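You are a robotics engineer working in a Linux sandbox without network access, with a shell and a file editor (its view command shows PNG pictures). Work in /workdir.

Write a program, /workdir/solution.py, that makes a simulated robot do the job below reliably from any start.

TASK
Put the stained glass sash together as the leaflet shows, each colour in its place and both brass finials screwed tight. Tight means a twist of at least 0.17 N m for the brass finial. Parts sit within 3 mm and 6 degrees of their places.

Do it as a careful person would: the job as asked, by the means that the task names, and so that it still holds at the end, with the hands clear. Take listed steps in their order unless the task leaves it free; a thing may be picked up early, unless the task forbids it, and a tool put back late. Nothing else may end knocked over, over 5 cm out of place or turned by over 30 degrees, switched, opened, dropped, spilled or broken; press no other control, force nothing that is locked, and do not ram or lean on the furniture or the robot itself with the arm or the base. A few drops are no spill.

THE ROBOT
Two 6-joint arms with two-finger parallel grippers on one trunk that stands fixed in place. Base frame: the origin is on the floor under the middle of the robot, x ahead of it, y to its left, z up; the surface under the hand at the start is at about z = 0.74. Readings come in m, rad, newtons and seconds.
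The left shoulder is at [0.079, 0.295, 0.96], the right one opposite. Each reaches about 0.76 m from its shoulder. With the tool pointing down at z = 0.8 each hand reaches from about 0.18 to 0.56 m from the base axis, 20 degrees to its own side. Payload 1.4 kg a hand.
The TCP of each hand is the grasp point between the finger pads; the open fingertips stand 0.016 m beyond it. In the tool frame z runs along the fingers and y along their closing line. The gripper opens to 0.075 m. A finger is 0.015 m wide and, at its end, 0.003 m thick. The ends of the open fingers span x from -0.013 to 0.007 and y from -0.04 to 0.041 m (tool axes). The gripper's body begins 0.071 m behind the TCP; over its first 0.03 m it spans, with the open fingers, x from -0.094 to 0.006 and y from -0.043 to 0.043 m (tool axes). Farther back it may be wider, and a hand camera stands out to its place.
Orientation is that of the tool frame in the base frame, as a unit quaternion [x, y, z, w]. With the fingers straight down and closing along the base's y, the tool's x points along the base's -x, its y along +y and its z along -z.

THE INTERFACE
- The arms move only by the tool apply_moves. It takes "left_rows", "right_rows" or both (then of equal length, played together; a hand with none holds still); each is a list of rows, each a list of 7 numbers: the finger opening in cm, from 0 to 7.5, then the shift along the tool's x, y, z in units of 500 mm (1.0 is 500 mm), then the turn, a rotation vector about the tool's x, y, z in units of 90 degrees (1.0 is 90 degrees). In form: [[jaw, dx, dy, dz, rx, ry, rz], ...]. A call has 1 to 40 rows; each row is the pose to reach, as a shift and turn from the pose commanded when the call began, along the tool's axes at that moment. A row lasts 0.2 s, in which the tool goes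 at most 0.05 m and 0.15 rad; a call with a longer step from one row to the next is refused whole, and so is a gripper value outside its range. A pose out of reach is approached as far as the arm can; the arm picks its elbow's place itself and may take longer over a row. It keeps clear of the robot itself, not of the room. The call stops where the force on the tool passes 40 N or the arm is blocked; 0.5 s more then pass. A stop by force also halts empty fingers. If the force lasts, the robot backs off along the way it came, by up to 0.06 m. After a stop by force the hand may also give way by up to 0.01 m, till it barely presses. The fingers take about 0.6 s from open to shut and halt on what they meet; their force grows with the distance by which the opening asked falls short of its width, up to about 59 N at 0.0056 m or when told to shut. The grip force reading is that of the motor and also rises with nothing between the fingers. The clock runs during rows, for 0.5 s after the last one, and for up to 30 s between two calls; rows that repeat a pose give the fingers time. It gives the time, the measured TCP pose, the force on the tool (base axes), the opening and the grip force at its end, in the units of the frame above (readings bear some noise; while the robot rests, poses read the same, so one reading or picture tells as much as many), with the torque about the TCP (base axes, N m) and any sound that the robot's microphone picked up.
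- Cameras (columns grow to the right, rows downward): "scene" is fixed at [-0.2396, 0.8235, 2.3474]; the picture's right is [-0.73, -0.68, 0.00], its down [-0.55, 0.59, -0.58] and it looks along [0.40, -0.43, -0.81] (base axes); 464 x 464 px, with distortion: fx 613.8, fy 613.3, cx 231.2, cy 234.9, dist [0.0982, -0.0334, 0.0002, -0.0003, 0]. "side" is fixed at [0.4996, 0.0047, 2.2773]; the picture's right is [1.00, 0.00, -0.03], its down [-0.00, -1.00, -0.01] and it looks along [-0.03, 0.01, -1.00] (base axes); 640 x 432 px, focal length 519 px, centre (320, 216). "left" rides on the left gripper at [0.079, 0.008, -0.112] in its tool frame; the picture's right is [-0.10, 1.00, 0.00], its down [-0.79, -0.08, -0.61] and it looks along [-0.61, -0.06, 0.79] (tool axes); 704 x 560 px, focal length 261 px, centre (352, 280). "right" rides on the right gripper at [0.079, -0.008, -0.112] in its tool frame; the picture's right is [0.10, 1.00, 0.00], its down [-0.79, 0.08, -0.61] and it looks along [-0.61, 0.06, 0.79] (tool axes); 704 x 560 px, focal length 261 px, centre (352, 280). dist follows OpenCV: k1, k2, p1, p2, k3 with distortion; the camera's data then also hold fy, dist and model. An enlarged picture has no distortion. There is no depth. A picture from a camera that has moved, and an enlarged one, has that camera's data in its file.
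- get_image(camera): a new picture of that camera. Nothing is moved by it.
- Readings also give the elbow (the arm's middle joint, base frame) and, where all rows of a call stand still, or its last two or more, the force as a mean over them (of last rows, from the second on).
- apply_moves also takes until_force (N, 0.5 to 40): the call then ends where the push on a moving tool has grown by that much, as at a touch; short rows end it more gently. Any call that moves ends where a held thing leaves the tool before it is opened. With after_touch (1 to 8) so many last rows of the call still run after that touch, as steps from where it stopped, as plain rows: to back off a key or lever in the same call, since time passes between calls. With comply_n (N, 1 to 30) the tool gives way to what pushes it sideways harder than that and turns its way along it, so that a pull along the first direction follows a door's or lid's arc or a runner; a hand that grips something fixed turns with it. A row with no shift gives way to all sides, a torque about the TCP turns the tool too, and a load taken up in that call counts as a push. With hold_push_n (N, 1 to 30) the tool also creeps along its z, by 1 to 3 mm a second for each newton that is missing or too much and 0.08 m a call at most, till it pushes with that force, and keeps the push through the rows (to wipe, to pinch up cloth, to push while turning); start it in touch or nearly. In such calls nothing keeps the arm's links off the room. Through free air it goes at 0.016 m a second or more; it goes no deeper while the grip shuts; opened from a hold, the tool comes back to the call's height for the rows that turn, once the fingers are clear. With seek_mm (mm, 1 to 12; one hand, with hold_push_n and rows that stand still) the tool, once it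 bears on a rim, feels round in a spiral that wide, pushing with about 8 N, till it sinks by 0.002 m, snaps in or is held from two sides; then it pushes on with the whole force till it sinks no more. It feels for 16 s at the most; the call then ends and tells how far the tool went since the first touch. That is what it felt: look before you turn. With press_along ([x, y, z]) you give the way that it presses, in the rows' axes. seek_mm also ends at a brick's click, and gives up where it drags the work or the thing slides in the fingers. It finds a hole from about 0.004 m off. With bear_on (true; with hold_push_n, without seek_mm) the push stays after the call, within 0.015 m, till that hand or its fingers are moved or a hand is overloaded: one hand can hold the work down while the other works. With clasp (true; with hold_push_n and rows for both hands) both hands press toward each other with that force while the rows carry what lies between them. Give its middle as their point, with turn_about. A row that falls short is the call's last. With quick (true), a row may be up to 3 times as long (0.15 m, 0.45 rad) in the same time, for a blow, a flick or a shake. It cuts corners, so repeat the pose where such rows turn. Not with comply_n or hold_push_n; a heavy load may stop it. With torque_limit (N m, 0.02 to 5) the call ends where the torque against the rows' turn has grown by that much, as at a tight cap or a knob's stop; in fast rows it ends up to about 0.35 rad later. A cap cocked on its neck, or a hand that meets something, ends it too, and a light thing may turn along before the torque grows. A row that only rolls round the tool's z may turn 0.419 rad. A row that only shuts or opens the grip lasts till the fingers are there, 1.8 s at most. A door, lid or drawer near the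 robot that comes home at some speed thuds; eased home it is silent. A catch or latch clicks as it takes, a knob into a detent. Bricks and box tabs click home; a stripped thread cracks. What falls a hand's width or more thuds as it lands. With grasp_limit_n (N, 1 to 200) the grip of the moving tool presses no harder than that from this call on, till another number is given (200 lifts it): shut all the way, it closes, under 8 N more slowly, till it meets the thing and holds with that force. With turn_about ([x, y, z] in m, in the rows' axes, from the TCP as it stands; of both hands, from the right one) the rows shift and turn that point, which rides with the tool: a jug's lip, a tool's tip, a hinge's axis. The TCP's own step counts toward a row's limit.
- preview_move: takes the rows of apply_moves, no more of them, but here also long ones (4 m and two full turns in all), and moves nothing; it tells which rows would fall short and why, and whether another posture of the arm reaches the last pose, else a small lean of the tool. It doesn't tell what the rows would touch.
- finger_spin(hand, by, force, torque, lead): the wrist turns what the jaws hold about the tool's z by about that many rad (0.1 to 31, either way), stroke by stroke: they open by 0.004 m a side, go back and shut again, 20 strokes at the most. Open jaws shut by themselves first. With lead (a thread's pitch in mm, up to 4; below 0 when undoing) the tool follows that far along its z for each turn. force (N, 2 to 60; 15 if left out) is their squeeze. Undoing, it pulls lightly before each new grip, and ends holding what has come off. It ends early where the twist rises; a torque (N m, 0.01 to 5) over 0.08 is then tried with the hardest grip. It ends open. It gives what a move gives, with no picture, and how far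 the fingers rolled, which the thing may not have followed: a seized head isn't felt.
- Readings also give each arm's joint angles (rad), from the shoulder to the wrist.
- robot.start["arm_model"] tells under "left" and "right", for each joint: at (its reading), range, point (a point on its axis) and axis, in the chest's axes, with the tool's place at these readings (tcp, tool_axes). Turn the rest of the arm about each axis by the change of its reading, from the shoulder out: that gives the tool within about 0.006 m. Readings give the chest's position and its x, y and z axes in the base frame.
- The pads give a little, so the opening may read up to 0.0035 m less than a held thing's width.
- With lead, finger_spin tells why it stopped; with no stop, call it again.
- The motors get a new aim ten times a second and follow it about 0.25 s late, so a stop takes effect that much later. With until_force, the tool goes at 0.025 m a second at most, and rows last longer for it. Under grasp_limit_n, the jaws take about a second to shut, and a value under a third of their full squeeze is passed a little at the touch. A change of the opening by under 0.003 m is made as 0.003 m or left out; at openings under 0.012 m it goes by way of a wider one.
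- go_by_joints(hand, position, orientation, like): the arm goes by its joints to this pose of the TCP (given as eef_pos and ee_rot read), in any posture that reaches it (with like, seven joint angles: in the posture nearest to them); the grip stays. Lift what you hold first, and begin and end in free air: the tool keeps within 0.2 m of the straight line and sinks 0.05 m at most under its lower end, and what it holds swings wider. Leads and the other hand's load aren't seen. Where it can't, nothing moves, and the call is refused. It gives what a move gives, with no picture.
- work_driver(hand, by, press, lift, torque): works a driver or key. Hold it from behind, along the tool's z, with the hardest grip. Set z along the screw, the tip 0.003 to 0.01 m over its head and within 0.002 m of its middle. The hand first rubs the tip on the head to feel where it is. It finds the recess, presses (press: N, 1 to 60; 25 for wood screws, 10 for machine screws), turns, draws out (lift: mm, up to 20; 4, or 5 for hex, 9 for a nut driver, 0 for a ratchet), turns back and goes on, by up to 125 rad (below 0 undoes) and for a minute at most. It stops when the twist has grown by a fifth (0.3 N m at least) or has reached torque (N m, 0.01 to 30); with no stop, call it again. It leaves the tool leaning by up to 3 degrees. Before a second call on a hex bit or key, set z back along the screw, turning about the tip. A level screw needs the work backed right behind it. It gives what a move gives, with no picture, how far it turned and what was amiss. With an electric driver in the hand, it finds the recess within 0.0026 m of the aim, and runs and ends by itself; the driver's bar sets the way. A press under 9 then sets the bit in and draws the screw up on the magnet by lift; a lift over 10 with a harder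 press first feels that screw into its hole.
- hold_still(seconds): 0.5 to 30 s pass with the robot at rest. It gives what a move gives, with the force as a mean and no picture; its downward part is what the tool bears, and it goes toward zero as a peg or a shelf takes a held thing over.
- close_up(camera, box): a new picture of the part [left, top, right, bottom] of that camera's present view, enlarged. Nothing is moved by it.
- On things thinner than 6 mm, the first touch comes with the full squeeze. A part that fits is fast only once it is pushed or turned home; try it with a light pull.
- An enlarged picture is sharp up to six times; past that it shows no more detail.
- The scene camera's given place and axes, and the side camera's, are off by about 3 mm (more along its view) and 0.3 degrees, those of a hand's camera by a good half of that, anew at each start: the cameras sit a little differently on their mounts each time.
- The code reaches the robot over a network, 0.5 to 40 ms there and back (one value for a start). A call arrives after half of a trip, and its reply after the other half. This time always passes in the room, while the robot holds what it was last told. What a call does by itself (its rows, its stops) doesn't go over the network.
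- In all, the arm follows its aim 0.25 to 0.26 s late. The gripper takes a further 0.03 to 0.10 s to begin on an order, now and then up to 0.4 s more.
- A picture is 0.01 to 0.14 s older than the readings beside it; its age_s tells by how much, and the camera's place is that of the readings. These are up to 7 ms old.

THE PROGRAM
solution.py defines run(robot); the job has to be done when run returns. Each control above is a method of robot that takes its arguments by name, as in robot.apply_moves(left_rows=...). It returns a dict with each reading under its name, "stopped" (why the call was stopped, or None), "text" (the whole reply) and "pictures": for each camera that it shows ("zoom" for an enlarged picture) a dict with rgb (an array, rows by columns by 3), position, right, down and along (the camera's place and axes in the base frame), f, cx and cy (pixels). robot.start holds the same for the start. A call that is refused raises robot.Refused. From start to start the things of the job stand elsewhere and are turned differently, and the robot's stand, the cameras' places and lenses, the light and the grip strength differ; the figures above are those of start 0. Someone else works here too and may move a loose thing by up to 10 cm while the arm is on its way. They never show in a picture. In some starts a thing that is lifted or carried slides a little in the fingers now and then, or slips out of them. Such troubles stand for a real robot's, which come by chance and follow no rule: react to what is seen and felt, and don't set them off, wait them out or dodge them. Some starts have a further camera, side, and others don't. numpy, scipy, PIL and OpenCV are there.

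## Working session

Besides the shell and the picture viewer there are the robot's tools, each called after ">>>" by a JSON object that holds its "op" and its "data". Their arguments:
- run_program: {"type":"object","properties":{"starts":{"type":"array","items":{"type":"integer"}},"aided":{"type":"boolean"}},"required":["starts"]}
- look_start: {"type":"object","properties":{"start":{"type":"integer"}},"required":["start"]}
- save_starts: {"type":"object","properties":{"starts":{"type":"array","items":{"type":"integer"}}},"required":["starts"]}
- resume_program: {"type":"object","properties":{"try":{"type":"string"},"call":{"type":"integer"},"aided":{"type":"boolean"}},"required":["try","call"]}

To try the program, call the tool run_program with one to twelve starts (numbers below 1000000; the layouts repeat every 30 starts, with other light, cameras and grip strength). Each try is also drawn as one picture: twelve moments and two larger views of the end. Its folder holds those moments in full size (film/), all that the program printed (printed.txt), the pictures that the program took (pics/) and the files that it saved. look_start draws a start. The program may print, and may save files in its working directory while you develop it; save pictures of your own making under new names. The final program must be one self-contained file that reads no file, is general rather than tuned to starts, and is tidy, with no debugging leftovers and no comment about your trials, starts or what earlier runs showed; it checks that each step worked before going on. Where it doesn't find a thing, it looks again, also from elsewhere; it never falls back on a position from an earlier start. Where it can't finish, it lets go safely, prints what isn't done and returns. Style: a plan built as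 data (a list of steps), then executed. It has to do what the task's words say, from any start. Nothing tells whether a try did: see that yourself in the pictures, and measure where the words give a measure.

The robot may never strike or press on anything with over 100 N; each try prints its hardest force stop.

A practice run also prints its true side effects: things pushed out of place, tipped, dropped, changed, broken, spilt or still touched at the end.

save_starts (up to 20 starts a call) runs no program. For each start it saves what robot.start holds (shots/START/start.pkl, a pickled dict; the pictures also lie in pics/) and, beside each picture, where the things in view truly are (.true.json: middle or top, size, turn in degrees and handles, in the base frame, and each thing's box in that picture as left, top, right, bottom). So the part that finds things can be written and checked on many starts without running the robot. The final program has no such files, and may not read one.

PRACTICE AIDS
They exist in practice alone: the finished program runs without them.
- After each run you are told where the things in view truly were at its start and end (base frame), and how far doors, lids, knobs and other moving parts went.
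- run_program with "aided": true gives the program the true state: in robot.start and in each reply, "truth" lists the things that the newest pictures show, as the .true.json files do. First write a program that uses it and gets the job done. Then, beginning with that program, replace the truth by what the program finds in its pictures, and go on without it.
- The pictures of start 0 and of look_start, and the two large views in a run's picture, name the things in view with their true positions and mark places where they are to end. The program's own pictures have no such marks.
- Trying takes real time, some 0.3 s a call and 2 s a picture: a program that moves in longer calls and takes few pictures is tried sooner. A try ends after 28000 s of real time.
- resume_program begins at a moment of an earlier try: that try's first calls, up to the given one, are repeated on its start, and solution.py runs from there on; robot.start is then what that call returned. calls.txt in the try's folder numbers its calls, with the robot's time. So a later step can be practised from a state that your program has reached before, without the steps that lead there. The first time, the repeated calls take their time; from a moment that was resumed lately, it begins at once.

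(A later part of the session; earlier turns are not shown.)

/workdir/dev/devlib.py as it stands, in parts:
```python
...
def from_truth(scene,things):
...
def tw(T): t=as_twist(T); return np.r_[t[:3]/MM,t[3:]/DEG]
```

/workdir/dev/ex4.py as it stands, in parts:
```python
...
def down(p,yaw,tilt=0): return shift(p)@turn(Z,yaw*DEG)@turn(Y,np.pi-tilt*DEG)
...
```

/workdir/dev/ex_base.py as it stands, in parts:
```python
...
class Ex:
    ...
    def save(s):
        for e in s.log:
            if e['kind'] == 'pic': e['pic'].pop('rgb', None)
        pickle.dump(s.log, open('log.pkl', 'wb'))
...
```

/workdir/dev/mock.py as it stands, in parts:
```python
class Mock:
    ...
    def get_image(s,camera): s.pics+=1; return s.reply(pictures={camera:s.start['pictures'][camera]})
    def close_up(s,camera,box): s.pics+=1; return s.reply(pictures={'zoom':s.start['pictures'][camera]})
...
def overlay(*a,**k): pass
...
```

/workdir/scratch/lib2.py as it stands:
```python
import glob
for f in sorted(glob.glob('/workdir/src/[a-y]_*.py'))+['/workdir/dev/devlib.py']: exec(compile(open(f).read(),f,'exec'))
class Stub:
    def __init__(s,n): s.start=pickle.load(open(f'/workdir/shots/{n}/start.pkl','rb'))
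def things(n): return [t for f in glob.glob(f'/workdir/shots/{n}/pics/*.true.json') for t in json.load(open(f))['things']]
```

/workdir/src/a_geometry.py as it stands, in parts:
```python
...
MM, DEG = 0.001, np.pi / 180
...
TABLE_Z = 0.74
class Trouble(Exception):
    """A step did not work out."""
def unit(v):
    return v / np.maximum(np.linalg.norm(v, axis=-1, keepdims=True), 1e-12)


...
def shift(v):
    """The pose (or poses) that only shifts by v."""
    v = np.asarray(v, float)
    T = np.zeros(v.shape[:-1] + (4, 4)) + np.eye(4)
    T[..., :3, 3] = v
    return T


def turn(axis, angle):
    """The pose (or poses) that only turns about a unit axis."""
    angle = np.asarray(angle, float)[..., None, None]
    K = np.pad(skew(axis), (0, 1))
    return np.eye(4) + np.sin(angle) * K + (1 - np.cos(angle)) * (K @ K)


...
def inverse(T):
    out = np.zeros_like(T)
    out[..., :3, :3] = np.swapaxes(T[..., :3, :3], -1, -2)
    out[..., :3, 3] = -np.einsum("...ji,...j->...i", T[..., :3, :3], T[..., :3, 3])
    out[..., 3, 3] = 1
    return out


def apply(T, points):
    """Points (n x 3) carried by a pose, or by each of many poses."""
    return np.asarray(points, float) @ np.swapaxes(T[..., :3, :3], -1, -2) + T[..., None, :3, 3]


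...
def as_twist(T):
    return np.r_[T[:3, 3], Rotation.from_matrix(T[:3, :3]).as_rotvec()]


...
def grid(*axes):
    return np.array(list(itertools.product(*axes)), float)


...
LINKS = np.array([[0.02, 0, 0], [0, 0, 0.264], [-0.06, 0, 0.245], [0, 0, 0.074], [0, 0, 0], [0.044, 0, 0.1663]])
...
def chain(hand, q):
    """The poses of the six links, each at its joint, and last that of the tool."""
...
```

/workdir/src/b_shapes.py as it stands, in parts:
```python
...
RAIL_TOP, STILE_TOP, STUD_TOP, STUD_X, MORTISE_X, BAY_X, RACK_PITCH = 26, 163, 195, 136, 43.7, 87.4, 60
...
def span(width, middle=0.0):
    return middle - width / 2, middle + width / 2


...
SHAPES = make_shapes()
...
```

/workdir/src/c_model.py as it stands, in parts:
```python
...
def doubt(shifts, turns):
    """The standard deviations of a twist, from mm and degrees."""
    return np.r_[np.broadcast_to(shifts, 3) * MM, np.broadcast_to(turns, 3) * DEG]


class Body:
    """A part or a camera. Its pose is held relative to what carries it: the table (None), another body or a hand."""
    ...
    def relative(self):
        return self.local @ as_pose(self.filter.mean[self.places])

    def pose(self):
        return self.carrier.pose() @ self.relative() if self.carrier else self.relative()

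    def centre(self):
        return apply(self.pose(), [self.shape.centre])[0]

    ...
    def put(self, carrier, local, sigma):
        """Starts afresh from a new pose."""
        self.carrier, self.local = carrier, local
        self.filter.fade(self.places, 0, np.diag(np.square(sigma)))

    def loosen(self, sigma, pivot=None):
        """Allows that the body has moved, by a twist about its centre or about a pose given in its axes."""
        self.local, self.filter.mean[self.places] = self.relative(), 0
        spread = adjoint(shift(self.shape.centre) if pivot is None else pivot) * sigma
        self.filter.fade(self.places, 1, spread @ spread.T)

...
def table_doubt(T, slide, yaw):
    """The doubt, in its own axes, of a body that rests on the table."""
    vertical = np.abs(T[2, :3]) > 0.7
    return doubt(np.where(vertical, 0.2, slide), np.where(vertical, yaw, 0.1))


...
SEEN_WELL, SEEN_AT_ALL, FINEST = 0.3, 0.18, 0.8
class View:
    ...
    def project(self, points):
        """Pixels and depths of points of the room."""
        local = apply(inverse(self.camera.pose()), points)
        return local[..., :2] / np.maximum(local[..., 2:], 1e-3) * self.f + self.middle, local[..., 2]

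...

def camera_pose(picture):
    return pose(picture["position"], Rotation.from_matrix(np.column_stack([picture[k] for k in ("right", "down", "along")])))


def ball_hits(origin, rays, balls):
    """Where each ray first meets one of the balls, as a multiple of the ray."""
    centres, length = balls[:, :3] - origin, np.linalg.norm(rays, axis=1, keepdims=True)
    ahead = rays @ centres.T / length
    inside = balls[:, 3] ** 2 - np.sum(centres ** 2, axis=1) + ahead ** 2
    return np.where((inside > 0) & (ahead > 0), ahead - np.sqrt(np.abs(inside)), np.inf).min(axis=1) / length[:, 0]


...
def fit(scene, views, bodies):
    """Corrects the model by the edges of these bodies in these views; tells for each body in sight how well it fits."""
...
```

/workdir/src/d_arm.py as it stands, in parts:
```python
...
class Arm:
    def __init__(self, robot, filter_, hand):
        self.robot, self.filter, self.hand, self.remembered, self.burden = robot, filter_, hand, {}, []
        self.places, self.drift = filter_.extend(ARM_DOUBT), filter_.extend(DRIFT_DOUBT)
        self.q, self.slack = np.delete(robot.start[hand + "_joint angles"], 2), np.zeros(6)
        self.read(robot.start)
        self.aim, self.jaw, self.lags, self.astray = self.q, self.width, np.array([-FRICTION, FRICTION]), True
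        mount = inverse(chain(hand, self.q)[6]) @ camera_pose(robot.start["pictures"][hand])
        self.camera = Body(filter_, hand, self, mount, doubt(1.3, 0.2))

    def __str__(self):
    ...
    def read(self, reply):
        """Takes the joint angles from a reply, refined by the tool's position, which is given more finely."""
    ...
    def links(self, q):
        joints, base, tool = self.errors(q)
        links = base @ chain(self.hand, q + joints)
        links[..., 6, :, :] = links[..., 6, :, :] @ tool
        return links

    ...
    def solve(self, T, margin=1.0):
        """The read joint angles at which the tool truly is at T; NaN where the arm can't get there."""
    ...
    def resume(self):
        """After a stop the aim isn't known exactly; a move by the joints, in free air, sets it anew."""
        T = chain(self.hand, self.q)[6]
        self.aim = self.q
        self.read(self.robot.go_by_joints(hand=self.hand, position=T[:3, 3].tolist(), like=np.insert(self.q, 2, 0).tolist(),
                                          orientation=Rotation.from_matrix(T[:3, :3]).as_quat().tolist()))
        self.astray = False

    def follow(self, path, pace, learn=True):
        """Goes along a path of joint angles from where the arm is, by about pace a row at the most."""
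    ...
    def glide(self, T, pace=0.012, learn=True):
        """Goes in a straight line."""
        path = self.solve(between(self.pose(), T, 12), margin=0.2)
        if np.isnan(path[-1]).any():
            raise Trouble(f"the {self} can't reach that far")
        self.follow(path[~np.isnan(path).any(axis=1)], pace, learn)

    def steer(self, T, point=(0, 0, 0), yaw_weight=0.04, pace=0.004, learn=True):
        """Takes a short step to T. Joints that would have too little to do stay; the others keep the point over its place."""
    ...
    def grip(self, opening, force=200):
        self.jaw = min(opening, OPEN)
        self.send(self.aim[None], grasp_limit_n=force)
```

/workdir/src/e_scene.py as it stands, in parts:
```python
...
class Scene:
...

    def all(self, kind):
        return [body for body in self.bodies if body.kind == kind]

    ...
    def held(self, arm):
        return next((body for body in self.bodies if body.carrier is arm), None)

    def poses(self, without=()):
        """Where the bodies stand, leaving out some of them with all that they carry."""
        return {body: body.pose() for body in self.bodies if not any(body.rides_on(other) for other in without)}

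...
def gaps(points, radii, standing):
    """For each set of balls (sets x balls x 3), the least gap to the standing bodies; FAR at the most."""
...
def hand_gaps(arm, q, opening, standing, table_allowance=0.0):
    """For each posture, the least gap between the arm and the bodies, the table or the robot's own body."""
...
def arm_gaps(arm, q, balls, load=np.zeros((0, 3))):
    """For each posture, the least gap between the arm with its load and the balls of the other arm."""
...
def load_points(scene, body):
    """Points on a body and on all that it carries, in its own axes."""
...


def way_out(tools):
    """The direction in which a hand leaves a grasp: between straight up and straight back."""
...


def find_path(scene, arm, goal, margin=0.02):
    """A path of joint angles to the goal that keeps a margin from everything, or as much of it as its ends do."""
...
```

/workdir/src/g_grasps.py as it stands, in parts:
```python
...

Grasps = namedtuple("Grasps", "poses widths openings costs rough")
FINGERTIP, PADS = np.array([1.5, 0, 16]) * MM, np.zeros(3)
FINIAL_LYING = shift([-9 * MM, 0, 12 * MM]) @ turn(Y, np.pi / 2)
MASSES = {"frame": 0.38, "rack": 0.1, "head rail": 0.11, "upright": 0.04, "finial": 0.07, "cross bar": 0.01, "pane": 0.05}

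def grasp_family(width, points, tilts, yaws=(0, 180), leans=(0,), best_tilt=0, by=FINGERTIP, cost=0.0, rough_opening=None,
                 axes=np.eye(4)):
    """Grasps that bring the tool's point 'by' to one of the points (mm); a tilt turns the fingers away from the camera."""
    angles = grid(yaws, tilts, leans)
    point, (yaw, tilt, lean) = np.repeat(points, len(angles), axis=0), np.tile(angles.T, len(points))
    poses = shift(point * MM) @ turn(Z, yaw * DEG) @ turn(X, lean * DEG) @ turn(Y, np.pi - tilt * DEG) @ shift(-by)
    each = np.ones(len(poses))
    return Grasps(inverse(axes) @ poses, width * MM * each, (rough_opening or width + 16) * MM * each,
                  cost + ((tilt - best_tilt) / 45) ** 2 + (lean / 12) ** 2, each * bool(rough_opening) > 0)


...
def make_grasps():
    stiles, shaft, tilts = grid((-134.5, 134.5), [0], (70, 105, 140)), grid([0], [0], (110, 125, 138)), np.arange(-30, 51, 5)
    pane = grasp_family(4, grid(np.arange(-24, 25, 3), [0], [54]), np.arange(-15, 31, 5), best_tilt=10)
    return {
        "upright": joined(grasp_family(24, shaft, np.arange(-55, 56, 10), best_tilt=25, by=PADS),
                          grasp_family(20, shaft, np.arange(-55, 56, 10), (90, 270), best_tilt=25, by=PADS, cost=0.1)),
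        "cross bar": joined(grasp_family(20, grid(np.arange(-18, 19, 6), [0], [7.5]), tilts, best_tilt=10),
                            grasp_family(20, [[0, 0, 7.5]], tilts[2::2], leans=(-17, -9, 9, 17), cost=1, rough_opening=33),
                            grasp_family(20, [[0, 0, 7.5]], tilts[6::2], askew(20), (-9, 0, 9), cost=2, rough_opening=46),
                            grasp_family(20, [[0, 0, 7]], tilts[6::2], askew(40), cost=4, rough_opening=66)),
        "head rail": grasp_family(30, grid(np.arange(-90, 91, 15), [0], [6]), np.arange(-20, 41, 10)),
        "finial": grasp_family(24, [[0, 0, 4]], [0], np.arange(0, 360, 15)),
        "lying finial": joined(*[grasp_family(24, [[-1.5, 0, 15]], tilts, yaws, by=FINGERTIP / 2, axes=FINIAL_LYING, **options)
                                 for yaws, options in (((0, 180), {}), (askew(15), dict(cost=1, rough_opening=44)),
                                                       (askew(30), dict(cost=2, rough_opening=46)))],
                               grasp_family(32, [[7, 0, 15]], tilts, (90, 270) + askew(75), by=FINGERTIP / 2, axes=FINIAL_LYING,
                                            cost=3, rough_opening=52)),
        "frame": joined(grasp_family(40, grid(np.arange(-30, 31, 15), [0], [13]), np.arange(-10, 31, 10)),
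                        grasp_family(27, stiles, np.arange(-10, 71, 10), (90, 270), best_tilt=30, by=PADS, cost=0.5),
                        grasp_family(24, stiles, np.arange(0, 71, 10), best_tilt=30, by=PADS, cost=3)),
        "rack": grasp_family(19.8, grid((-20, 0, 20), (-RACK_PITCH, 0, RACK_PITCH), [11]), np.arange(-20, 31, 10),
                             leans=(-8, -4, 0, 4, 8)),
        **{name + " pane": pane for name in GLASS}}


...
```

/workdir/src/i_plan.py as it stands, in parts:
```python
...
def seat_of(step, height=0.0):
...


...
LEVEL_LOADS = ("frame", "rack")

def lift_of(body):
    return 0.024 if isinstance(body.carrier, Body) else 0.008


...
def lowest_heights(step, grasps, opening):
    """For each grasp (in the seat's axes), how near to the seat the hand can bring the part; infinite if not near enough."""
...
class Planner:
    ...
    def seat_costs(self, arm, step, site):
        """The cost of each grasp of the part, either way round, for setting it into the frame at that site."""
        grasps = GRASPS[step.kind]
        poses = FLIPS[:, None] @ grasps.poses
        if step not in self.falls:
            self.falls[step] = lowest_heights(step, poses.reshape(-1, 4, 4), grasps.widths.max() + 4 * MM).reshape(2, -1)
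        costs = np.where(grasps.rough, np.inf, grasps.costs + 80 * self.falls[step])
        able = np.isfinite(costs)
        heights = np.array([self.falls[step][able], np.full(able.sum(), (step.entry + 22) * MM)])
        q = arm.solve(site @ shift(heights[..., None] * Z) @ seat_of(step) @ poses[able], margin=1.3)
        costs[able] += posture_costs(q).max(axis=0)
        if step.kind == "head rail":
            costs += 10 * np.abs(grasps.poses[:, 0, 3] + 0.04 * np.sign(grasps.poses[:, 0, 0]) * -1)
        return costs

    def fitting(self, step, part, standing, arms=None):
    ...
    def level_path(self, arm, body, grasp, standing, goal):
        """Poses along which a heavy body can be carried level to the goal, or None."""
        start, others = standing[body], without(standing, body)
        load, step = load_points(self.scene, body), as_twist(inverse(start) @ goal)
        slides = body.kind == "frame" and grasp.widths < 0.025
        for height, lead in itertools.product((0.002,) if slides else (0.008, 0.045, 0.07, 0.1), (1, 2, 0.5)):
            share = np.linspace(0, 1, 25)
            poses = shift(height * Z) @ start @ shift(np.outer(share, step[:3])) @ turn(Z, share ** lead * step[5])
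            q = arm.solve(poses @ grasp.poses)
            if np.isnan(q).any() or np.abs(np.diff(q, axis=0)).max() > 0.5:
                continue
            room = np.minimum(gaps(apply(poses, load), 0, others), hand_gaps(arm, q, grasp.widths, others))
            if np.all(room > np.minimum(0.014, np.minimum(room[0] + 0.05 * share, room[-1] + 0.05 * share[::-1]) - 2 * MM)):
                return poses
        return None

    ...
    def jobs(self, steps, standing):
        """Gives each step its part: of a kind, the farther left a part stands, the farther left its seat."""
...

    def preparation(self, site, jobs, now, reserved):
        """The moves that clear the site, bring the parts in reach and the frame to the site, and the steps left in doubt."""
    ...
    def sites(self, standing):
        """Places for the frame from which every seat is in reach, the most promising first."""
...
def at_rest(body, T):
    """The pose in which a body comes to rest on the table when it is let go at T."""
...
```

```bash
cd /workdir && python - <<'EOF'
import re
def sub(f,a,b,c=1):
    s=open(f).read(); assert a in s,(f,a); open(f,'w').write(s.replace(a,b) if c==0 else s.replace(a,b,c))
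# cameras keep their whole view
sub('src/d_arm.py','''        mount = inverse(chain(hand, self.q)[6]) @ camera_pose(robot.start["pictures"][hand])
        self.camera = Body(filter_, hand, self, mount, doubt(1.3, 0.2))
''','''        self.camera = Camera(filter_, hand, self, robot.start["pictures"][hand], doubt(1.3, 0.2))
''')
sub('src/c_model.py','''def camera_pose(picture):
    return pose(picture["position"], Rotation.from_matrix(np.column_stack([picture[k] for k in ("right", "down", "along")])))
''','''class Camera(Body):
    def __init__(self, filter_, name, arm, picture, sigma):
        T = pose(picture["position"], Rotation.from_matrix(np.column_stack([picture[k] for k in ("right", "down", "along")])))
        super().__init__(filter_, name, arm, inverse(chain(name, arm.q)[6]) @ T if arm else T, sigma)
        self.whole = View(picture, self)
''')
sub('src/e_scene.py','''    def all(self, kind):''','''    def save(self):
        return self.filter.mean.copy(), self.filter.covariance.copy(), [(body, body.carrier, body.local) for body in self.bodies]

    def restore(self, saved):
        self.filter.mean, self.filter.covariance, self.bodies = saved[0].copy(), saved[1].copy(), [body for body, _, _ in saved[2]]
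        for body, carrier, local in saved[2]:
            body.carrier, body.local = carrier, local

    def all(self, kind):''')
sub('src/g_grasps.py','"poses widths openings costs rough"','"poses points widths openings costs rough"')
sub('src/g_grasps.py','return Grasps(inverse(axes) @ poses, width * MM * each,','return Grasps(inverse(axes) @ poses, apply(inverse(axes), point * MM), width * MM * each,')
sub('src/g_grasps.py','grid([0], [0], (110, 125, 138))','grid([0], [0], (75, 95, 115, 135))')
sub('src/i_plan.py','''        if step.kind == "head rail":
            costs += 10 * np.abs(grasps.poses[:, 0, 3] + 0.04 * np.sign(grasps.poses[:, 0, 0]) * -1)
        return costs
''','''        return costs + {"head rail": 15 * np.abs(grasps.points[:, 0]), "upright": 8 * grasps.points[:, 2]}.get(step.kind, 0)
''')
sub('src/i_plan.py','''        slides = body.kind == "frame" and grasp.widths < 0.025
        for height, lead in itertools.product((0.002,) if slides else (0.008, 0.045, 0.07, 0.1), (1, 2, 0.5)):''','''        for height, lead in itertools.product((0.001,) if slides(body, grasp) else (0.008, 0.045, 0.07, 0.1), (1, 2, 0.5)):''')
sub('src/i_plan.py','''def lift_of(body):''','''def slides(body, grasp):
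    """Whether a load is slid over the table, as the grasp couldn't hold it level."""
    return body.kind in LEVEL_LOADS and grasp.widths < 0.025


def lift_of(body):''')
EOF
cat > src/h_hands.py <<'EOF'


# ---------------------------------------------------------------------------------------------------------------------
# Looking and moving about.

REST = np.array([-0.6, -0.1, 1.3, 1.45, np.pi / 2, 0])


class Lost(Trouble):
    def __init__(self, body):
        super().__init__(f"the {body} isn't where it was")
        self.body = body


def corners(*bodies):
    return np.vstack([apply(body.pose(), body.shape.box) for body in bodies])


def unsettle(body, mm):
    """Allows that a body has shifted by about so many mm: between the fingers, with its holder, or on the table."""
    if isinstance(body.carrier, Arm):
        body.loosen(doubt([mm, 0.1 * mm, mm], [0.2 * mm, 1.2 * mm, 0.2 * mm]), inverse(body.relative()))
    elif body.carrier:
        body.loosen(doubt([0.3, 0.2, 0.1], 0.2))
        unsettle(body.carrier, mm)
    else:
        body.loosen(table_doubt(body.pose(), mm, min(mm * 0.05 / body.shape.radius, 30)))


class Hands:
    def __init__(self, robot):
        self.robot, self.scene = robot, Scene(robot)
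        self.arms = self.scene.arms

    def picture(self, camera, points=None, border=0.02):
        """A view from a camera, enlarged to the points and a border round them."""
        whole = camera.whole
        corner, size = np.zeros(2), whole.size
        if points is not None:
            pixels, depths = whole.project(points)
            reach = border * whole.f / max(depths.min(), 0.05)
            low, high = np.clip([pixels.min(axis=0) - reach, pixels.max(axis=0) + reach], 0, whole.size)
            size = whole.size * np.clip(np.max((high - low) / whole.size), 1 / 6, 1)
            corner = np.clip((low + high - size) / 2, 0, whole.size - size)
        if size[0] > 0.8 * whole.size[0] and camera.carrier:
            reply, name = self.robot.get_image(camera=camera.kind), camera.kind
        else:
            reply, name = self.robot.close_up(camera=camera.kind, box=np.r_[corner, corner + size].astype(int).tolist()), "zoom"
        return View(reply["pictures"][name], camera)

    def locate(self, bodies, arms, spots=None, leeways=(0.7, 5)):
        """Looks at bodies, or at spots of them, and corrects the model. They may have shifted by one of the leeways (mm)."""
        scene = self.scene
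        views = [self.picture(arm.camera, spot) for arm in arms for spot in spots or [corners(*bodies)]]
        before, tried = scene.save(), []
        for leeway in leeways:
            for body in bodies:
                unsettle(body, leeway)
            supports = fit(scene, views, scene.bodies)
            shares = [supports.get(body, 0) / (SEEN_AT_ALL if body.kind == "finial" else SEEN_WELL) for body in bodies]
            tried.append((np.mean(shares) - 0.1 * len(tried) - 9 * (min(shares) < 1), shares, scene.save()))
            scene.restore(before)
        _, shares, after = max(tried, key=lambda result: result[0])
        if min(shares) < 1:
            raise Lost(bodies[np.argmin(shares)])
        scene.restore(after)

    def travel(self, arm, goal):
        """Goes to a posture through free air; the other arm makes way if it has to."""
        other = self.scene.other(arm)
        if np.isnan(goal).any():
            raise Trouble(f"the {arm} can't reach that far")
        if arm.astray:
            arm.resume()
        way = np.linspace(arm.q, goal, 8)[1:]
        if goal is not REST and arm_gaps(arm, way, other.balls()).min() < 0.04 and not self.scene.held(other):
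            self.travel(other, REST)
        arm.follow(find_path(self.scene, arm, goal), 0.025 if self.scene.held(arm) else 0.035)

    def watch(self, arm, points, busy=(), along=None, distances=(0.17, 0.22, 0.28)):
        """Brings a hand's camera to where it sees the points, best along a line, clear of the other arm's busy postures."""
        scene, other, target = self.scene, self.scene.other(arm), points.mean(axis=0)
        heading, dip, distance, roll, aside = grid(np.arange(0, 360, 15) * DEG, np.array([15, 30, 45, 60, 80]) * DEG, distances,
                                                   (-0.9, -0.45, 0, 0.45, 0.9), (0, 15 * DEG)).T
        eyes = shift(target) @ turn(Z, heading) @ turn(Y, np.pi / 2 + dip) @ shift(-distance[:, None] * Z)
        q = arm.solve(eyes @ turn(Z, roll) @ turn(Y, aside) @ shift(-arm.camera.local[:3, 3]), margin=1.5)
        q = np.vstack([q[~np.isnan(q).any(axis=1)], arm.q])
        cameras = arm.links(q)[:, 6] @ arm.camera.local
        sights = apply(inverse(cameras), [target])[:, 0]
        costs = 6 * np.linalg.norm(sights, axis=1) + 0.15 * np.linalg.norm(q - arm.q, axis=1) + 0.2 * np.any(q != arm.q, axis=1)
        costs[(unit(sights) @ unit(np.array([0, -0.45, 1])) < 0.93) | (sights[:, 2] < 0.8 * min(distances) - 0.03)] = np.inf
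        if along is not None:
            costs += 2 * (1 - (unit(target - cameras[:, :3, 3]) @ along) ** 2)
        balls, standing = np.vstack([other.balls(posture) for posture in (other.q, *busy)]), scene.poses()
        for k in np.argsort(costs)[:np.isfinite(costs).sum()]:
            eye = cameras[k, :3, 3]
            if (np.mean(ball_hits(eye, points - eye, balls) > 1) > 0.7 and arm_gaps(arm, q[k][None], balls)[0] > 0.04
                    and hand_gaps(arm, q[k][None], arm.width, standing)[0] > 0.025):
                if k < len(q) - 1:
                    arm.follow(find_path(scene, arm, q[k]), 0.035)
                return [arm]
        return []
EOF
cat > src/k_work.py <<'EOF'


# ---------------------------------------------------------------------------------------------------------------------
# Handling: taking a part, setting it down, and setting it into the frame.

def squared(body, local, grasp):
    """The pose that a body takes in the hand when the fingers press it square and into their middle."""
    across = local[1, :3]
    if body.kind == "finial" and abs(across[2]) < 0.8:
        across = unit(across * [1, 1, 0])
    else:
        across = np.sign(across) * (np.abs(across) == np.abs(across).max())
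    point, axis = apply(local, [grasp.points])[0], np.cross(local[:3, :3] @ across, Y)
    return shift(point * [1, 0, 1]) @ turn(unit(axis), np.arcsin(np.linalg.norm(axis))) @ shift(-point) @ local


def backed_off(tool, length):
    return shift(length * way_out(tool)) @ tool


class Worker(Hands):
    def settle(self, arm, target, point=FINGERTIP, within=0.7 * MM, yaw_weight=0.04):
        """Steers till a point of the tool is over its place."""
        for _ in range(5):
            miss, twist = arm.miss(target, point), as_twist(target @ inverse(arm.pose()))[3:]
            if np.linalg.norm(miss * [1, 1, 0.4]) < within and np.linalg.norm(twist * [0.04, 0.04, yaw_weight]) < within:
                break
            arm.steer(target, point, yaw_weight)

    def take(self, way):
        arm, body, grasp = way.arm, way.body, way.grasp
        planned = corners(body)
        if abs(arm.jaw - grasp.openings) > 2 * MM:
            arm.grip(grasp.openings)
        self.travel(arm, arm.solve(backed_off(body.pose() @ grasp.poses, 0.045)))
        for length in (0.016, 0):
            self.locate([body], [arm], [apply(body.pose(), grasp.points + grid(*[span(min(0.12, 2 * body.shape.radius))] * 3))])
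            if np.abs(corners(body) - planned).max() > 8 * MM:
                raise Trouble(f"the {body} has been moved")
            arm.glide(backed_off(body.pose() @ grasp.poses, length))
        self.settle(arm, body.pose() @ grasp.poses, within=1.2 * MM)
        arm.grip(0, 12 if body.kind == "rack" else 200)
        if not -5 * MM < arm.width - grasp.widths < 3 * MM + 8 * MM * grasp.rough or arm.width < 0.3 * MM:
            arm.grip(grasp.openings)
            arm.glide(backed_off(arm.pose(), 0.045))
            raise Trouble(f"the fingers didn't close on the {body}")
        local = inverse(arm.pose()) @ body.pose()
        body.put(arm, local if slides(body, grasp) else squared(body, local, grasp), doubt(0.3, 0.3))
        unsettle(body, 4 if grasp.rough else 1.5)
        if not slides(body, grasp):
            arm.burden = [(5, LINKS[5] + apply(body.relative(), [body.shape.centre])[0], MASSES[body.kind.split()[-1]])]

    def let_go(self, arm, opening):
        arm.burden = []
        arm.follow([arm.q], 0.01, learn=False)
        arm.grip(opening)

    def carry(self, way):
        """Takes a body and sets it down on the table."""
        arm, body, grasp = way.arm, way.body, way.grasp
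        level = body.kind in LEVEL_LOADS
        path = self.planner.level_path(arm, body, grasp, self.scene.poses(), way.goal) if level else None
        if level and path is None:
            raise Trouble(f"there is no free way for the {body}")
        self.take(way)
        tool = way.goal @ (grasp.poses if level or grasp.rough else inverse(body.relative()))
        if level:
            arm.glide(path[0] @ grasp.poses, 0.006, learn=False)
            arm.follow(arm.solve(path @ grasp.poses, margin=0.2), 0.008, learn=False)
        else:
            arm.glide(shift(0.012 * Z) @ arm.pose())
            self.travel(arm, arm.solve(shift(0.02 * Z) @ tool, margin=0.5))
            if not grasp.rough:
                self.locate([body], [arm])
                tool = way.goal @ inverse(body.relative())
        arm.glide(shift(-1.5 * MM * Z) @ tool, 0.006, learn=False)
        arm.steer(shift(-1.5 * MM * Z) @ tool, FINGERTIP, learn=False)
        T = at_rest(body, body.pose())
        self.let_go(arm, grasp.openings)
        body.put(None, T, table_doubt(T, 2, 2))
        arm.glide(backed_off(arm.pose(), 0.045))
        self.locate([body], [arm], leeways=(1, 6))

    def lower(self, arm, fitting, end, step):
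        """Lowers a part into the frame in short steps, pressing harder where it sticks; tells whether it got down."""
        stalls = 0
        while fitting.height() > end + 1.2 * MM and stalls < 4:
            before = fitting.height()
            arm.steer(fitting.tool(max(end, before - step) - 4 * MM * stalls), fitting.foot(), fitting.lever, learn=False)
            stalls = 0 if before - fitting.height() > 0.7 * MM else stalls + 1
        return stalls < 4

    def align(self, fitting, eyes):
        """Brings the part just over its entry, by eye."""
        arm, target = fitting.arm, fitting.entry + 4 * MM
        for _ in range(4):
            self.settle(arm, fitting.tool(target), fitting.foot(), 0.35 * MM, fitting.lever)
            self.locate([fitting.part, self.frame], eyes, fitting.spots(), leeways=(0.3,))
            if np.linalg.norm(arm.miss(fitting.tool(target), fitting.foot())[:2]) < 0.6 * MM:
                break

    def install(self, step, way):
        """Takes a part and sets it into the frame."""
        arm, part = way.arm, way.body
        lift = lift_of(part)
        self.take(way)
        arm.glide(shift(lift * Z) @ arm.pose(), 0.006, learn=False)
        fitting = Fitting(step, arm, part, self.frame, way.goal)
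        self.travel(arm, arm.solve(fitting.tool(fitting.entry + 0.02), margin=0.5))
        busy = arm.solve(np.array([fitting.tool(fitting.entry), fitting.tool(fitting.release())]), margin=0)
        eyes = [arm] + self.watch(self.scene.other(arm), np.vstack(fitting.spots()), busy, arm.pose()[:3, 1])
        self.locate([part, self.frame], eyes, [np.vstack([corners(part), *fitting.spots()])])
        for _ in range(6):
            self.align(fitting, eyes)
            if self.lower(arm, fitting, fitting.entry - 6 * MM, 2.5 * MM):
                break
            arm.glide(fitting.tool(fitting.entry + 4 * MM), 0.004, learn=False)
            self.locate([part, self.frame], eyes, fitting.spots(), leeways=(1.5,))
        else:
            raise Trouble(f"the {part} doesn't go in")
        self.lower(arm, fitting, fitting.release(), 10 * MM)
        self.let_go(arm, way.grasp.widths + 12 * MM)
        part.put(self.frame, seat_of(step) @ way.goal, doubt([0.5, 0.5, 2], 0.7))
        arm.glide(shift((fitting.entry + 0.02 - fitting.released) * Z) @ arm.pose())
        self.locate([part], eyes, leeways=(1.5,))


class Fitting:
    """A part in a hand on its way into its seat."""

    def __init__(self, step, arm, part, frame, flip):
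        self.step, self.arm, self.part, self.frame, self.flip = step, arm, part, frame, flip
        self.entry, self.lever = step.entry * MM, max(0.03, part.shape.box[:, 0].max())

    def seat(self, height=0.0):
        return self.frame.pose() @ seat_of(self.step, height) @ self.flip

    def tool(self, height):
        return self.seat(height) @ inverse(self.part.relative())

    def foot(self):
        return self.part.relative()[:3, 3]

    def height(self):
        return (inverse(self.seat()) @ self.part.pose())[2, 3]

    def release(self):
        grasp = self.flip @ inverse(self.part.relative())
        self.released = min(lowest_heights(self.step, grasp[None], self.arm.width + 3 * MM)[0], self.step.fall * MM)
        return self.released

    def spots(self):
        """The places to look at closely, each as the corners of a box."""
        length = self.part.shape.box[:, 0].max()
        boxes = [span(0.02, x * MM) for x in (-STUD_X, STUD_X)] if self.step.kind == "head rail" else [(-length, length)]
        return [apply(self.seat(self.entry), grid(xs, span(0.02), (-0.005, 0.02))) for xs in boxes]
EOF
sed -i 's/MASSES = {"frame": 0.38, "rack": 0.1, "head rail": 0.11, "upright": 0.04, "finial": 0.07, "cross bar": 0.01, "pane": 0.05}/MASSES = {"frame": 0.38, "rail": 0.11, "upright": 0.04, "finial": 0.07, "bar": 0.01, "pane": 0.05}/' src/g_grasps.py; cat dev/build.sh; cat runs/010_start0/calls.txt | head -20; ls runs/010_start0
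```

```text
#!/bin/sh
# usage: build.sh [extra files]  -> solution.py
cd /workdir; if [ $# -eq 0 ]; then cat src/[a-z]_*.py > solution.py; else cat src/[a-z]_*.py dev/devlib.py "$@" > solution.py; fi; python -m py_compile solution.py
1 0.8 s go_by_joints
2 3.5 s apply_moves
3 3.5 s get_image
4 7.2 s apply_moves
5 7.3 s get_image
6 11.2 s apply_moves
7 11.9 s go_by_joints
8 15.4 s apply_moves
9 15.5 s get_image
10 19.3 s apply_moves
11 19.3 s get_image
12 23.6 s apply_moves
13 23.6 s get_image
14 27.4 s apply_moves
15 28.3 s apply_moves
16 32.4 s apply_moves
17 32.4 s get_image
18 32.8 s get_image
19 35.0 s apply_moves
20 35.0 s get_image
calls.txt
film
film.png
o02.jpg
o04.jpg
o08.jpg
o09.jpg
o10.jpg
pics
printed.txt
solution.py
```

```bash
cd /workdir && cat > dev/trace.py <<'EOF'
import io,traceback,functools
LOG=open('log.txt','w') if 'Stub' not in globals() else sys.stdout
SAVE_OVERLAYS=False
class Counted:
    def __init__(s,robot,n=0): s.__dict__.update(robot=robot,n=n,start=robot.start,Refused=robot.Refused,t=0,last=None)
    def __getattr__(s,name):
        f=getattr(s.robot,name)
        def call(**k):
            s.n+=1; r=f(**k); s.t=r.get('t',s.t); s.last=r
            txt=r.get('text','')
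            extra=[l for l in txt.split('\n') if any(w in l.lower() for w in ('sound','heard','thud','click','crack','stopped','seek','rolled','felt','sank'))]
            if extra: log('   !',name,' | '.join(extra)[:400])
            return r
        return call
ROBOT=[None]; T0=time.time()
def log(*a): print('[%d %.0fs w%.0f]'%(ROBOT[0].n,ROBOT[0].t,time.time()-T0),*a,file=LOG,flush=True)
class Pk(pickle.Pickler):
    def persistent_id(s,o):
        if o is ROBOT[0]: return 'robot'
        if isinstance(o,Shape): return 'shape:'+next(k for k,v in SHAPES.items() if v is o)
        if isinstance(o,type) and globals().get(o.__name__) is o: return 'class:'+o.__name__
class Upk(pickle.Unpickler):
    def persistent_load(s,p): return ROBOT[0] if p=='robot' else SHAPES[p[6:]] if p[:6]=='shape:' else globals()[p[6:]]
def dump(obj,name):
    try: Pk(open(name,'wb')).dump(obj)
    except Exception as e: log('dump failed',repr(e))
def load(name): return Upk(open(name,'rb')).load()
def wrap(cls,name):
    def deco(f):
        old=getattr(cls,name); setattr(cls,name,lambda s,*a,**k: f(old,s,*a,**k)); return f
    return deco
FITS=[]; _fit=fit
def fit(scene,views,bodies):
    r=_fit(scene,views,bodies); FITS.append((views,r)); return r
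def in_seat(fitting): return tw(inverse(fitting.seat())@fitting.part.pose())
@wrap(Hands,'locate')
def _(old,s,bodies,arms,*a,**k):
    FITS.clear(); before=[b.pose() for b in bodies]; rel=[b.relative() for b in bodies]; ok=False
    try: r=old(s,bodies,arms,*a,**k); ok=True; return r
    finally:
        log('  look' if ok else '  LOST',''.join(a.hand[0] for a in arms),'; '.join('%s %s d%s'%(b,'/'.join('%.2f'%r.get(b,-1) for _,r in FITS),tw(inverse(T)@b.relative()).round(1)) for b,T in zip(bodies,rel)))
        if FITS and (SAVE_OVERLAYS or not ok):
            for i,v in enumerate(FITS[0][0]): overlay(s.scene,v,'o%04d_%d.jpg'%(ROBOT[0].n,i))
        if FITS and not ok: dump((s,bodies,FITS[0][0]),'lost_%04d.pkl'%ROBOT[0].n)
@wrap(Worker,'take')
def _(old,s,way):
    log('take',way.body,way.arm,'grasp',tw(way.grasp.poses).round(0),'rough' if way.grasp.rough else '','at',way.body.centre().round(3)*100); old(s,way); log('  width %.1f force %.0f'%(way.arm.width*1000,way.arm.reply[way.arm.hand+'_gripper_force']))
@wrap(Worker,'settle')
def _(old,s,arm,target,point=FINGERTIP,*a,**k):
    n=ROBOT[0].n; m=arm.miss(target,point); old(s,arm,target,point,*a,**k); log('  settle',ROBOT[0].n-n,m*1000,'->',arm.miss(target,point)*1000,tw(target@inverse(arm.pose()))[3:])
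@wrap(Worker,'lower')
def _(old,s,arm,fitting,*a,**k):
    st=Arm.steer; tr=[]
    def steer(a_,*b,**c): st(a_,*b,**c); tr.append('(%.1f %.1f %.1f)'%tuple(in_seat(fitting)[:3]))
    Arm.steer=steer
    try: log('  lower from',in_seat(fitting)); r=old(s,arm,fitting,*a,**k); return r
    finally: Arm.steer=st; log('    ',' '.join(tr),in_seat(fitting)[3:])
EOF
cat > dev/ex6.py <<'EOF'
START=7; RESUME=None; SAVE_OVERLAYS=True; UPTO=12
def run(robot):
    ROBOT[0]=robot=Counted(robot)
    if RESUME:
        W=load(RESUME); robot.n=int(RESUME[-8:-4]); sc=W.scene; P=W.planner
    else:
        W=Worker(robot); sc=W.scene; from_truth(sc,[t for f in glob.glob(f'/workdir/shots/{START}/pics/*.true.json') for t in json.load(open(f))['things']])
        P=W.planner=Planner(sc); W.frame=P.frame
        for a in sc.arms:
            a.resume(); a.follow([REST],.035); fit(sc,[W.picture(a.camera)],sc.bodies); W.watch(a,W.frame.centre()[None],distances=(.35,)); fit(sc,[W.picture(a.camera)],sc.bodies); W.travel(a,REST)
        now=sc.poses()
        for site in itertools.islice(P.sites(now),5):
            moves,bad=P.preparation(site,P.jobs(STEPS,now),now,{})
            if not bad: break
        W.site=site; W.moves=moves; W.done=0
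    try:
        while W.moves:
            dump(W,'state_%04d.pkl'%robot.n); W.carry(W.moves.pop(0))
        while W.done<UPTO:
            dump(W,'state_%04d.pkl'%robot.n)
            step,part=P.jobs(STEPS[W.done:],sc.poses())[0]; log('STEP',step)
            W.install(step,P.fitting(step,part,sc.poses())); W.done+=1
        dump(W,'state_%04d.pkl'%robot.n)
    except Exception as e:
        log(traceback.format_exc()); print(repr(e))
EOF
cat > scratch/m1.py <<'EOF'
exec(open('/workdir/scratch/lib2.py').read()); os.makedirs('/tmp/mock',exist_ok=True); os.chdir('/tmp/mock')
for f in ['/workdir/dev/mock.py','/workdir/dev/trace.py',sys.argv[1]]: exec(compile(open(f).read(),f,'exec'))
def dump(*a): pass
m=Mock(int(sys.argv[2])); START=int(sys.argv[2])
@wrap(Worker,'take')
def _(old,s,way): m.width_of=lambda h: float(way.grasp.widths); old(s,way)
t=time.time(); run(m); print(m.calls,m.rows,m.pics,time.time()-t)
EOF
OMP_NUM_THREADS=1 python scratch/m1.py /workdir/dev/ex6.py 7 > scratch/mock.txt 2>&1; grep -v -e look -e settle scratch/mock.txt | cut -c1-220 | tail -60
```

```text
[12 0s w5] take cross bar left hand grasp [  27.   -0.   21. -169.    0.   62.]  at [65.8  9.4 74.7]
[19 0s w5]   width 20.0 force 0
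[20 0s w10] Traceback (most recent call last):
  File "/workdir/dev/ex6.py", line 18, in run
    dump(W,'state_%04d.pkl'%robot.n); W.carry(W.moves.pop(0))
                                      ~~~~~~~^^^^^^^^^^^^^^^^
  File "/workdir/src/k_work.py", line 72, in carry
    self.travel(arm, arm.solve(shift(0.02 * Z) @ tool, margin=0.5))
    ~~~~~~~~~~~^^^^^^^^^^^^^^^^^^^^^^^^^^^^^^^^^^^^^^^^^^^^^^^^^^^^
  File "/workdir/src/h_hands.py", line 78, in travel
    arm.follow(find_path(self.scene, arm, goal), 0.025 if self.scene.held(arm) else 0.035)
               ~~~~~~~~~^^^^^^^^^^^^^^^^^^^^^^^
  File "/workdir/src/e_scene.py", line 169, in find_path
    raise Trouble(f"the {arm} finds no free way")
Trouble: the left hand finds no free way

Trouble('the left hand finds no free way')
20 115 6 9.716201305389404
```

```bash
cd /workdir && cat > scratch/d1.py <<'EOF'
exec(open('/workdir/scratch/lib2.py').read()); os.chdir('/tmp/mock')
for f in ['/workdir/dev/mock.py','/workdir/dev/trace.py','/workdir/dev/ex6.py']: exec(compile(open(f).read(),f,'exec'))
def dump(*a): pass
m=Mock(7)
_fp=find_path
def find_path(scene,arm,goal,**k):
    try: return _fp(scene,arm,goal,**k)
    except Trouble:
        held=scene.held(arm); st=scene.poses([held]); load=apply(held.relative(), load_points(scene, held))
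        q=np.linspace(arm.q,goal,12); print(q[0],q[-1]); print(arm.links(q)[:,6,:3,3])
        print('hand',hand_gaps(arm,q,arm.width,st)*1000); print('arm',arm_gaps(arm,q,scene.other(arm).balls(),load)*1000)
        pts=apply(arm.links(q)[:,6],load); print('load',gaps(pts,0,st)*1000,pts[...,2].min(1)-TABLE_Z)
        for b,T in st.items(): print(b,b.centre()*100, hand_gaps(arm,q[[0,-1]],arm.width,{b:T})*1000)
        raise
run(m)
EOF
OMP_NUM_THREADS=1 python scratch/d1.py 2>&1 | grep -v '^\[.*s w' | head -50
```

```text
[0.44 1.27 0.67 0.64 2.06 0.68] [-0.07  0.44  2.19  0.48  2.27  1.55]
[[0.63 0.08 0.77]
 [0.63 0.12 0.77]
 [0.62 0.15 0.77]
 [0.6  0.19 0.78]
 [0.58 0.22 0.78]
 [0.56 0.25 0.78]
 [0.54 0.28 0.78]
 [0.51 0.31 0.78]
 [0.47 0.33 0.78]
 [0.44 0.36 0.78]
 [0.4  0.38 0.78]
 [0.36 0.39 0.78]]
hand [ 16.27  16.78  17.52  16.3    5.85 -11.39 -27.93 -20.16  -2.25  -9.17  -9.25  13.71]
arm [443.39 455.05 465.44 474.85 483.37 490.1  496.38 500.95 504.66 507.9  510.3  512.02]
load [30.   30.   30.   17.72 15.44 10.04 -1.96 -1.58  4.21  6.35 10.   30.  ] [0.01 0.01 0.01 0.01 0.01 0.01 0.01 0.02 0.02 0.02 0.02 0.02]
frame [47.6   2.7  83.75] [16.27 23.7 ]
rack [ 45.5  -23.7   74.98] [16.27 23.7 ]
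rack [46.7  27.3  74.98] [16.27 23.7 ]
cross bar [38.2 15.6 74.7] [16.27 23.7 ]
cross bar [56.4 14.2 74.7] [16.27 23.7 ]
head rail [ 27.7 -16.4  75. ] [16.27 23.7 ]
finial [29.7 48.2 75.2] [16.27 23.7 ]
finial [36.2  1.2 75.2] [16.27 23.7 ]
block [48.9  45.9  75.15] [16.27 23.7 ]
upright [45.4  45.78 82.8 ] [16.27 23.7 ]
upright [52.4  46.02 82.8 ] [16.27 23.7 ]
blue pane [40.72 26.78 77.8 ] [16.27 13.71]
red pane [ 51.24 -21.95  77.8 ] [16.27 23.7 ]
blue pane [ 39.76 -25.45  77.8 ] [16.27 23.7 ]
yellow pane [ 45.5 -23.7  77.8] [16.27 23.7 ]
green pane [52.68 27.82 77.8 ] [16.27 23.7 ]
yellow pane [46.7 27.3 77.8] [16.27 23.7 ]
  File "/workdir/dev/ex6.py", line 18, in run
    dump(W,'state_%04d.pkl'%robot.n); W.carry(W.moves.pop(0))
                                      ~~~~~~~^^^^^^^^^^^^^^^^
  File "/workdir/src/k_work.py", line 72, in carry
    self.travel(arm, arm.solve(shift(0.02 * Z) @ tool, margin=0.5))
    ~~~~~~~~~~~^^^^^^^^^^^^^^^^^^^^^^^^^^^^^^^^^^^^^^^^^^^^^^^^^^^^
  File "/workdir/src/h_hands.py", line 78, in travel
    arm.follow(find_path(self.scene, arm, goal), 0.025 if self.scene.held(arm) else 0.035)
               ~~~~~~~~~^^^^^^^^^^^^^^^^^^^^^^^
  File "/workdir/scratch/d1.py", line 7, in find_path
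    try: return _fp(scene,arm,goal,**k)
                ~~~^^^^^^^^^^^^^^^^^^^^
  File "/workdir/src/e_scene.py", line 169, in find_path
    raise Trouble(f"the {arm} finds no free way")
Trouble: the left hand finds no free way

Trouble('the left hand finds no free way')
```

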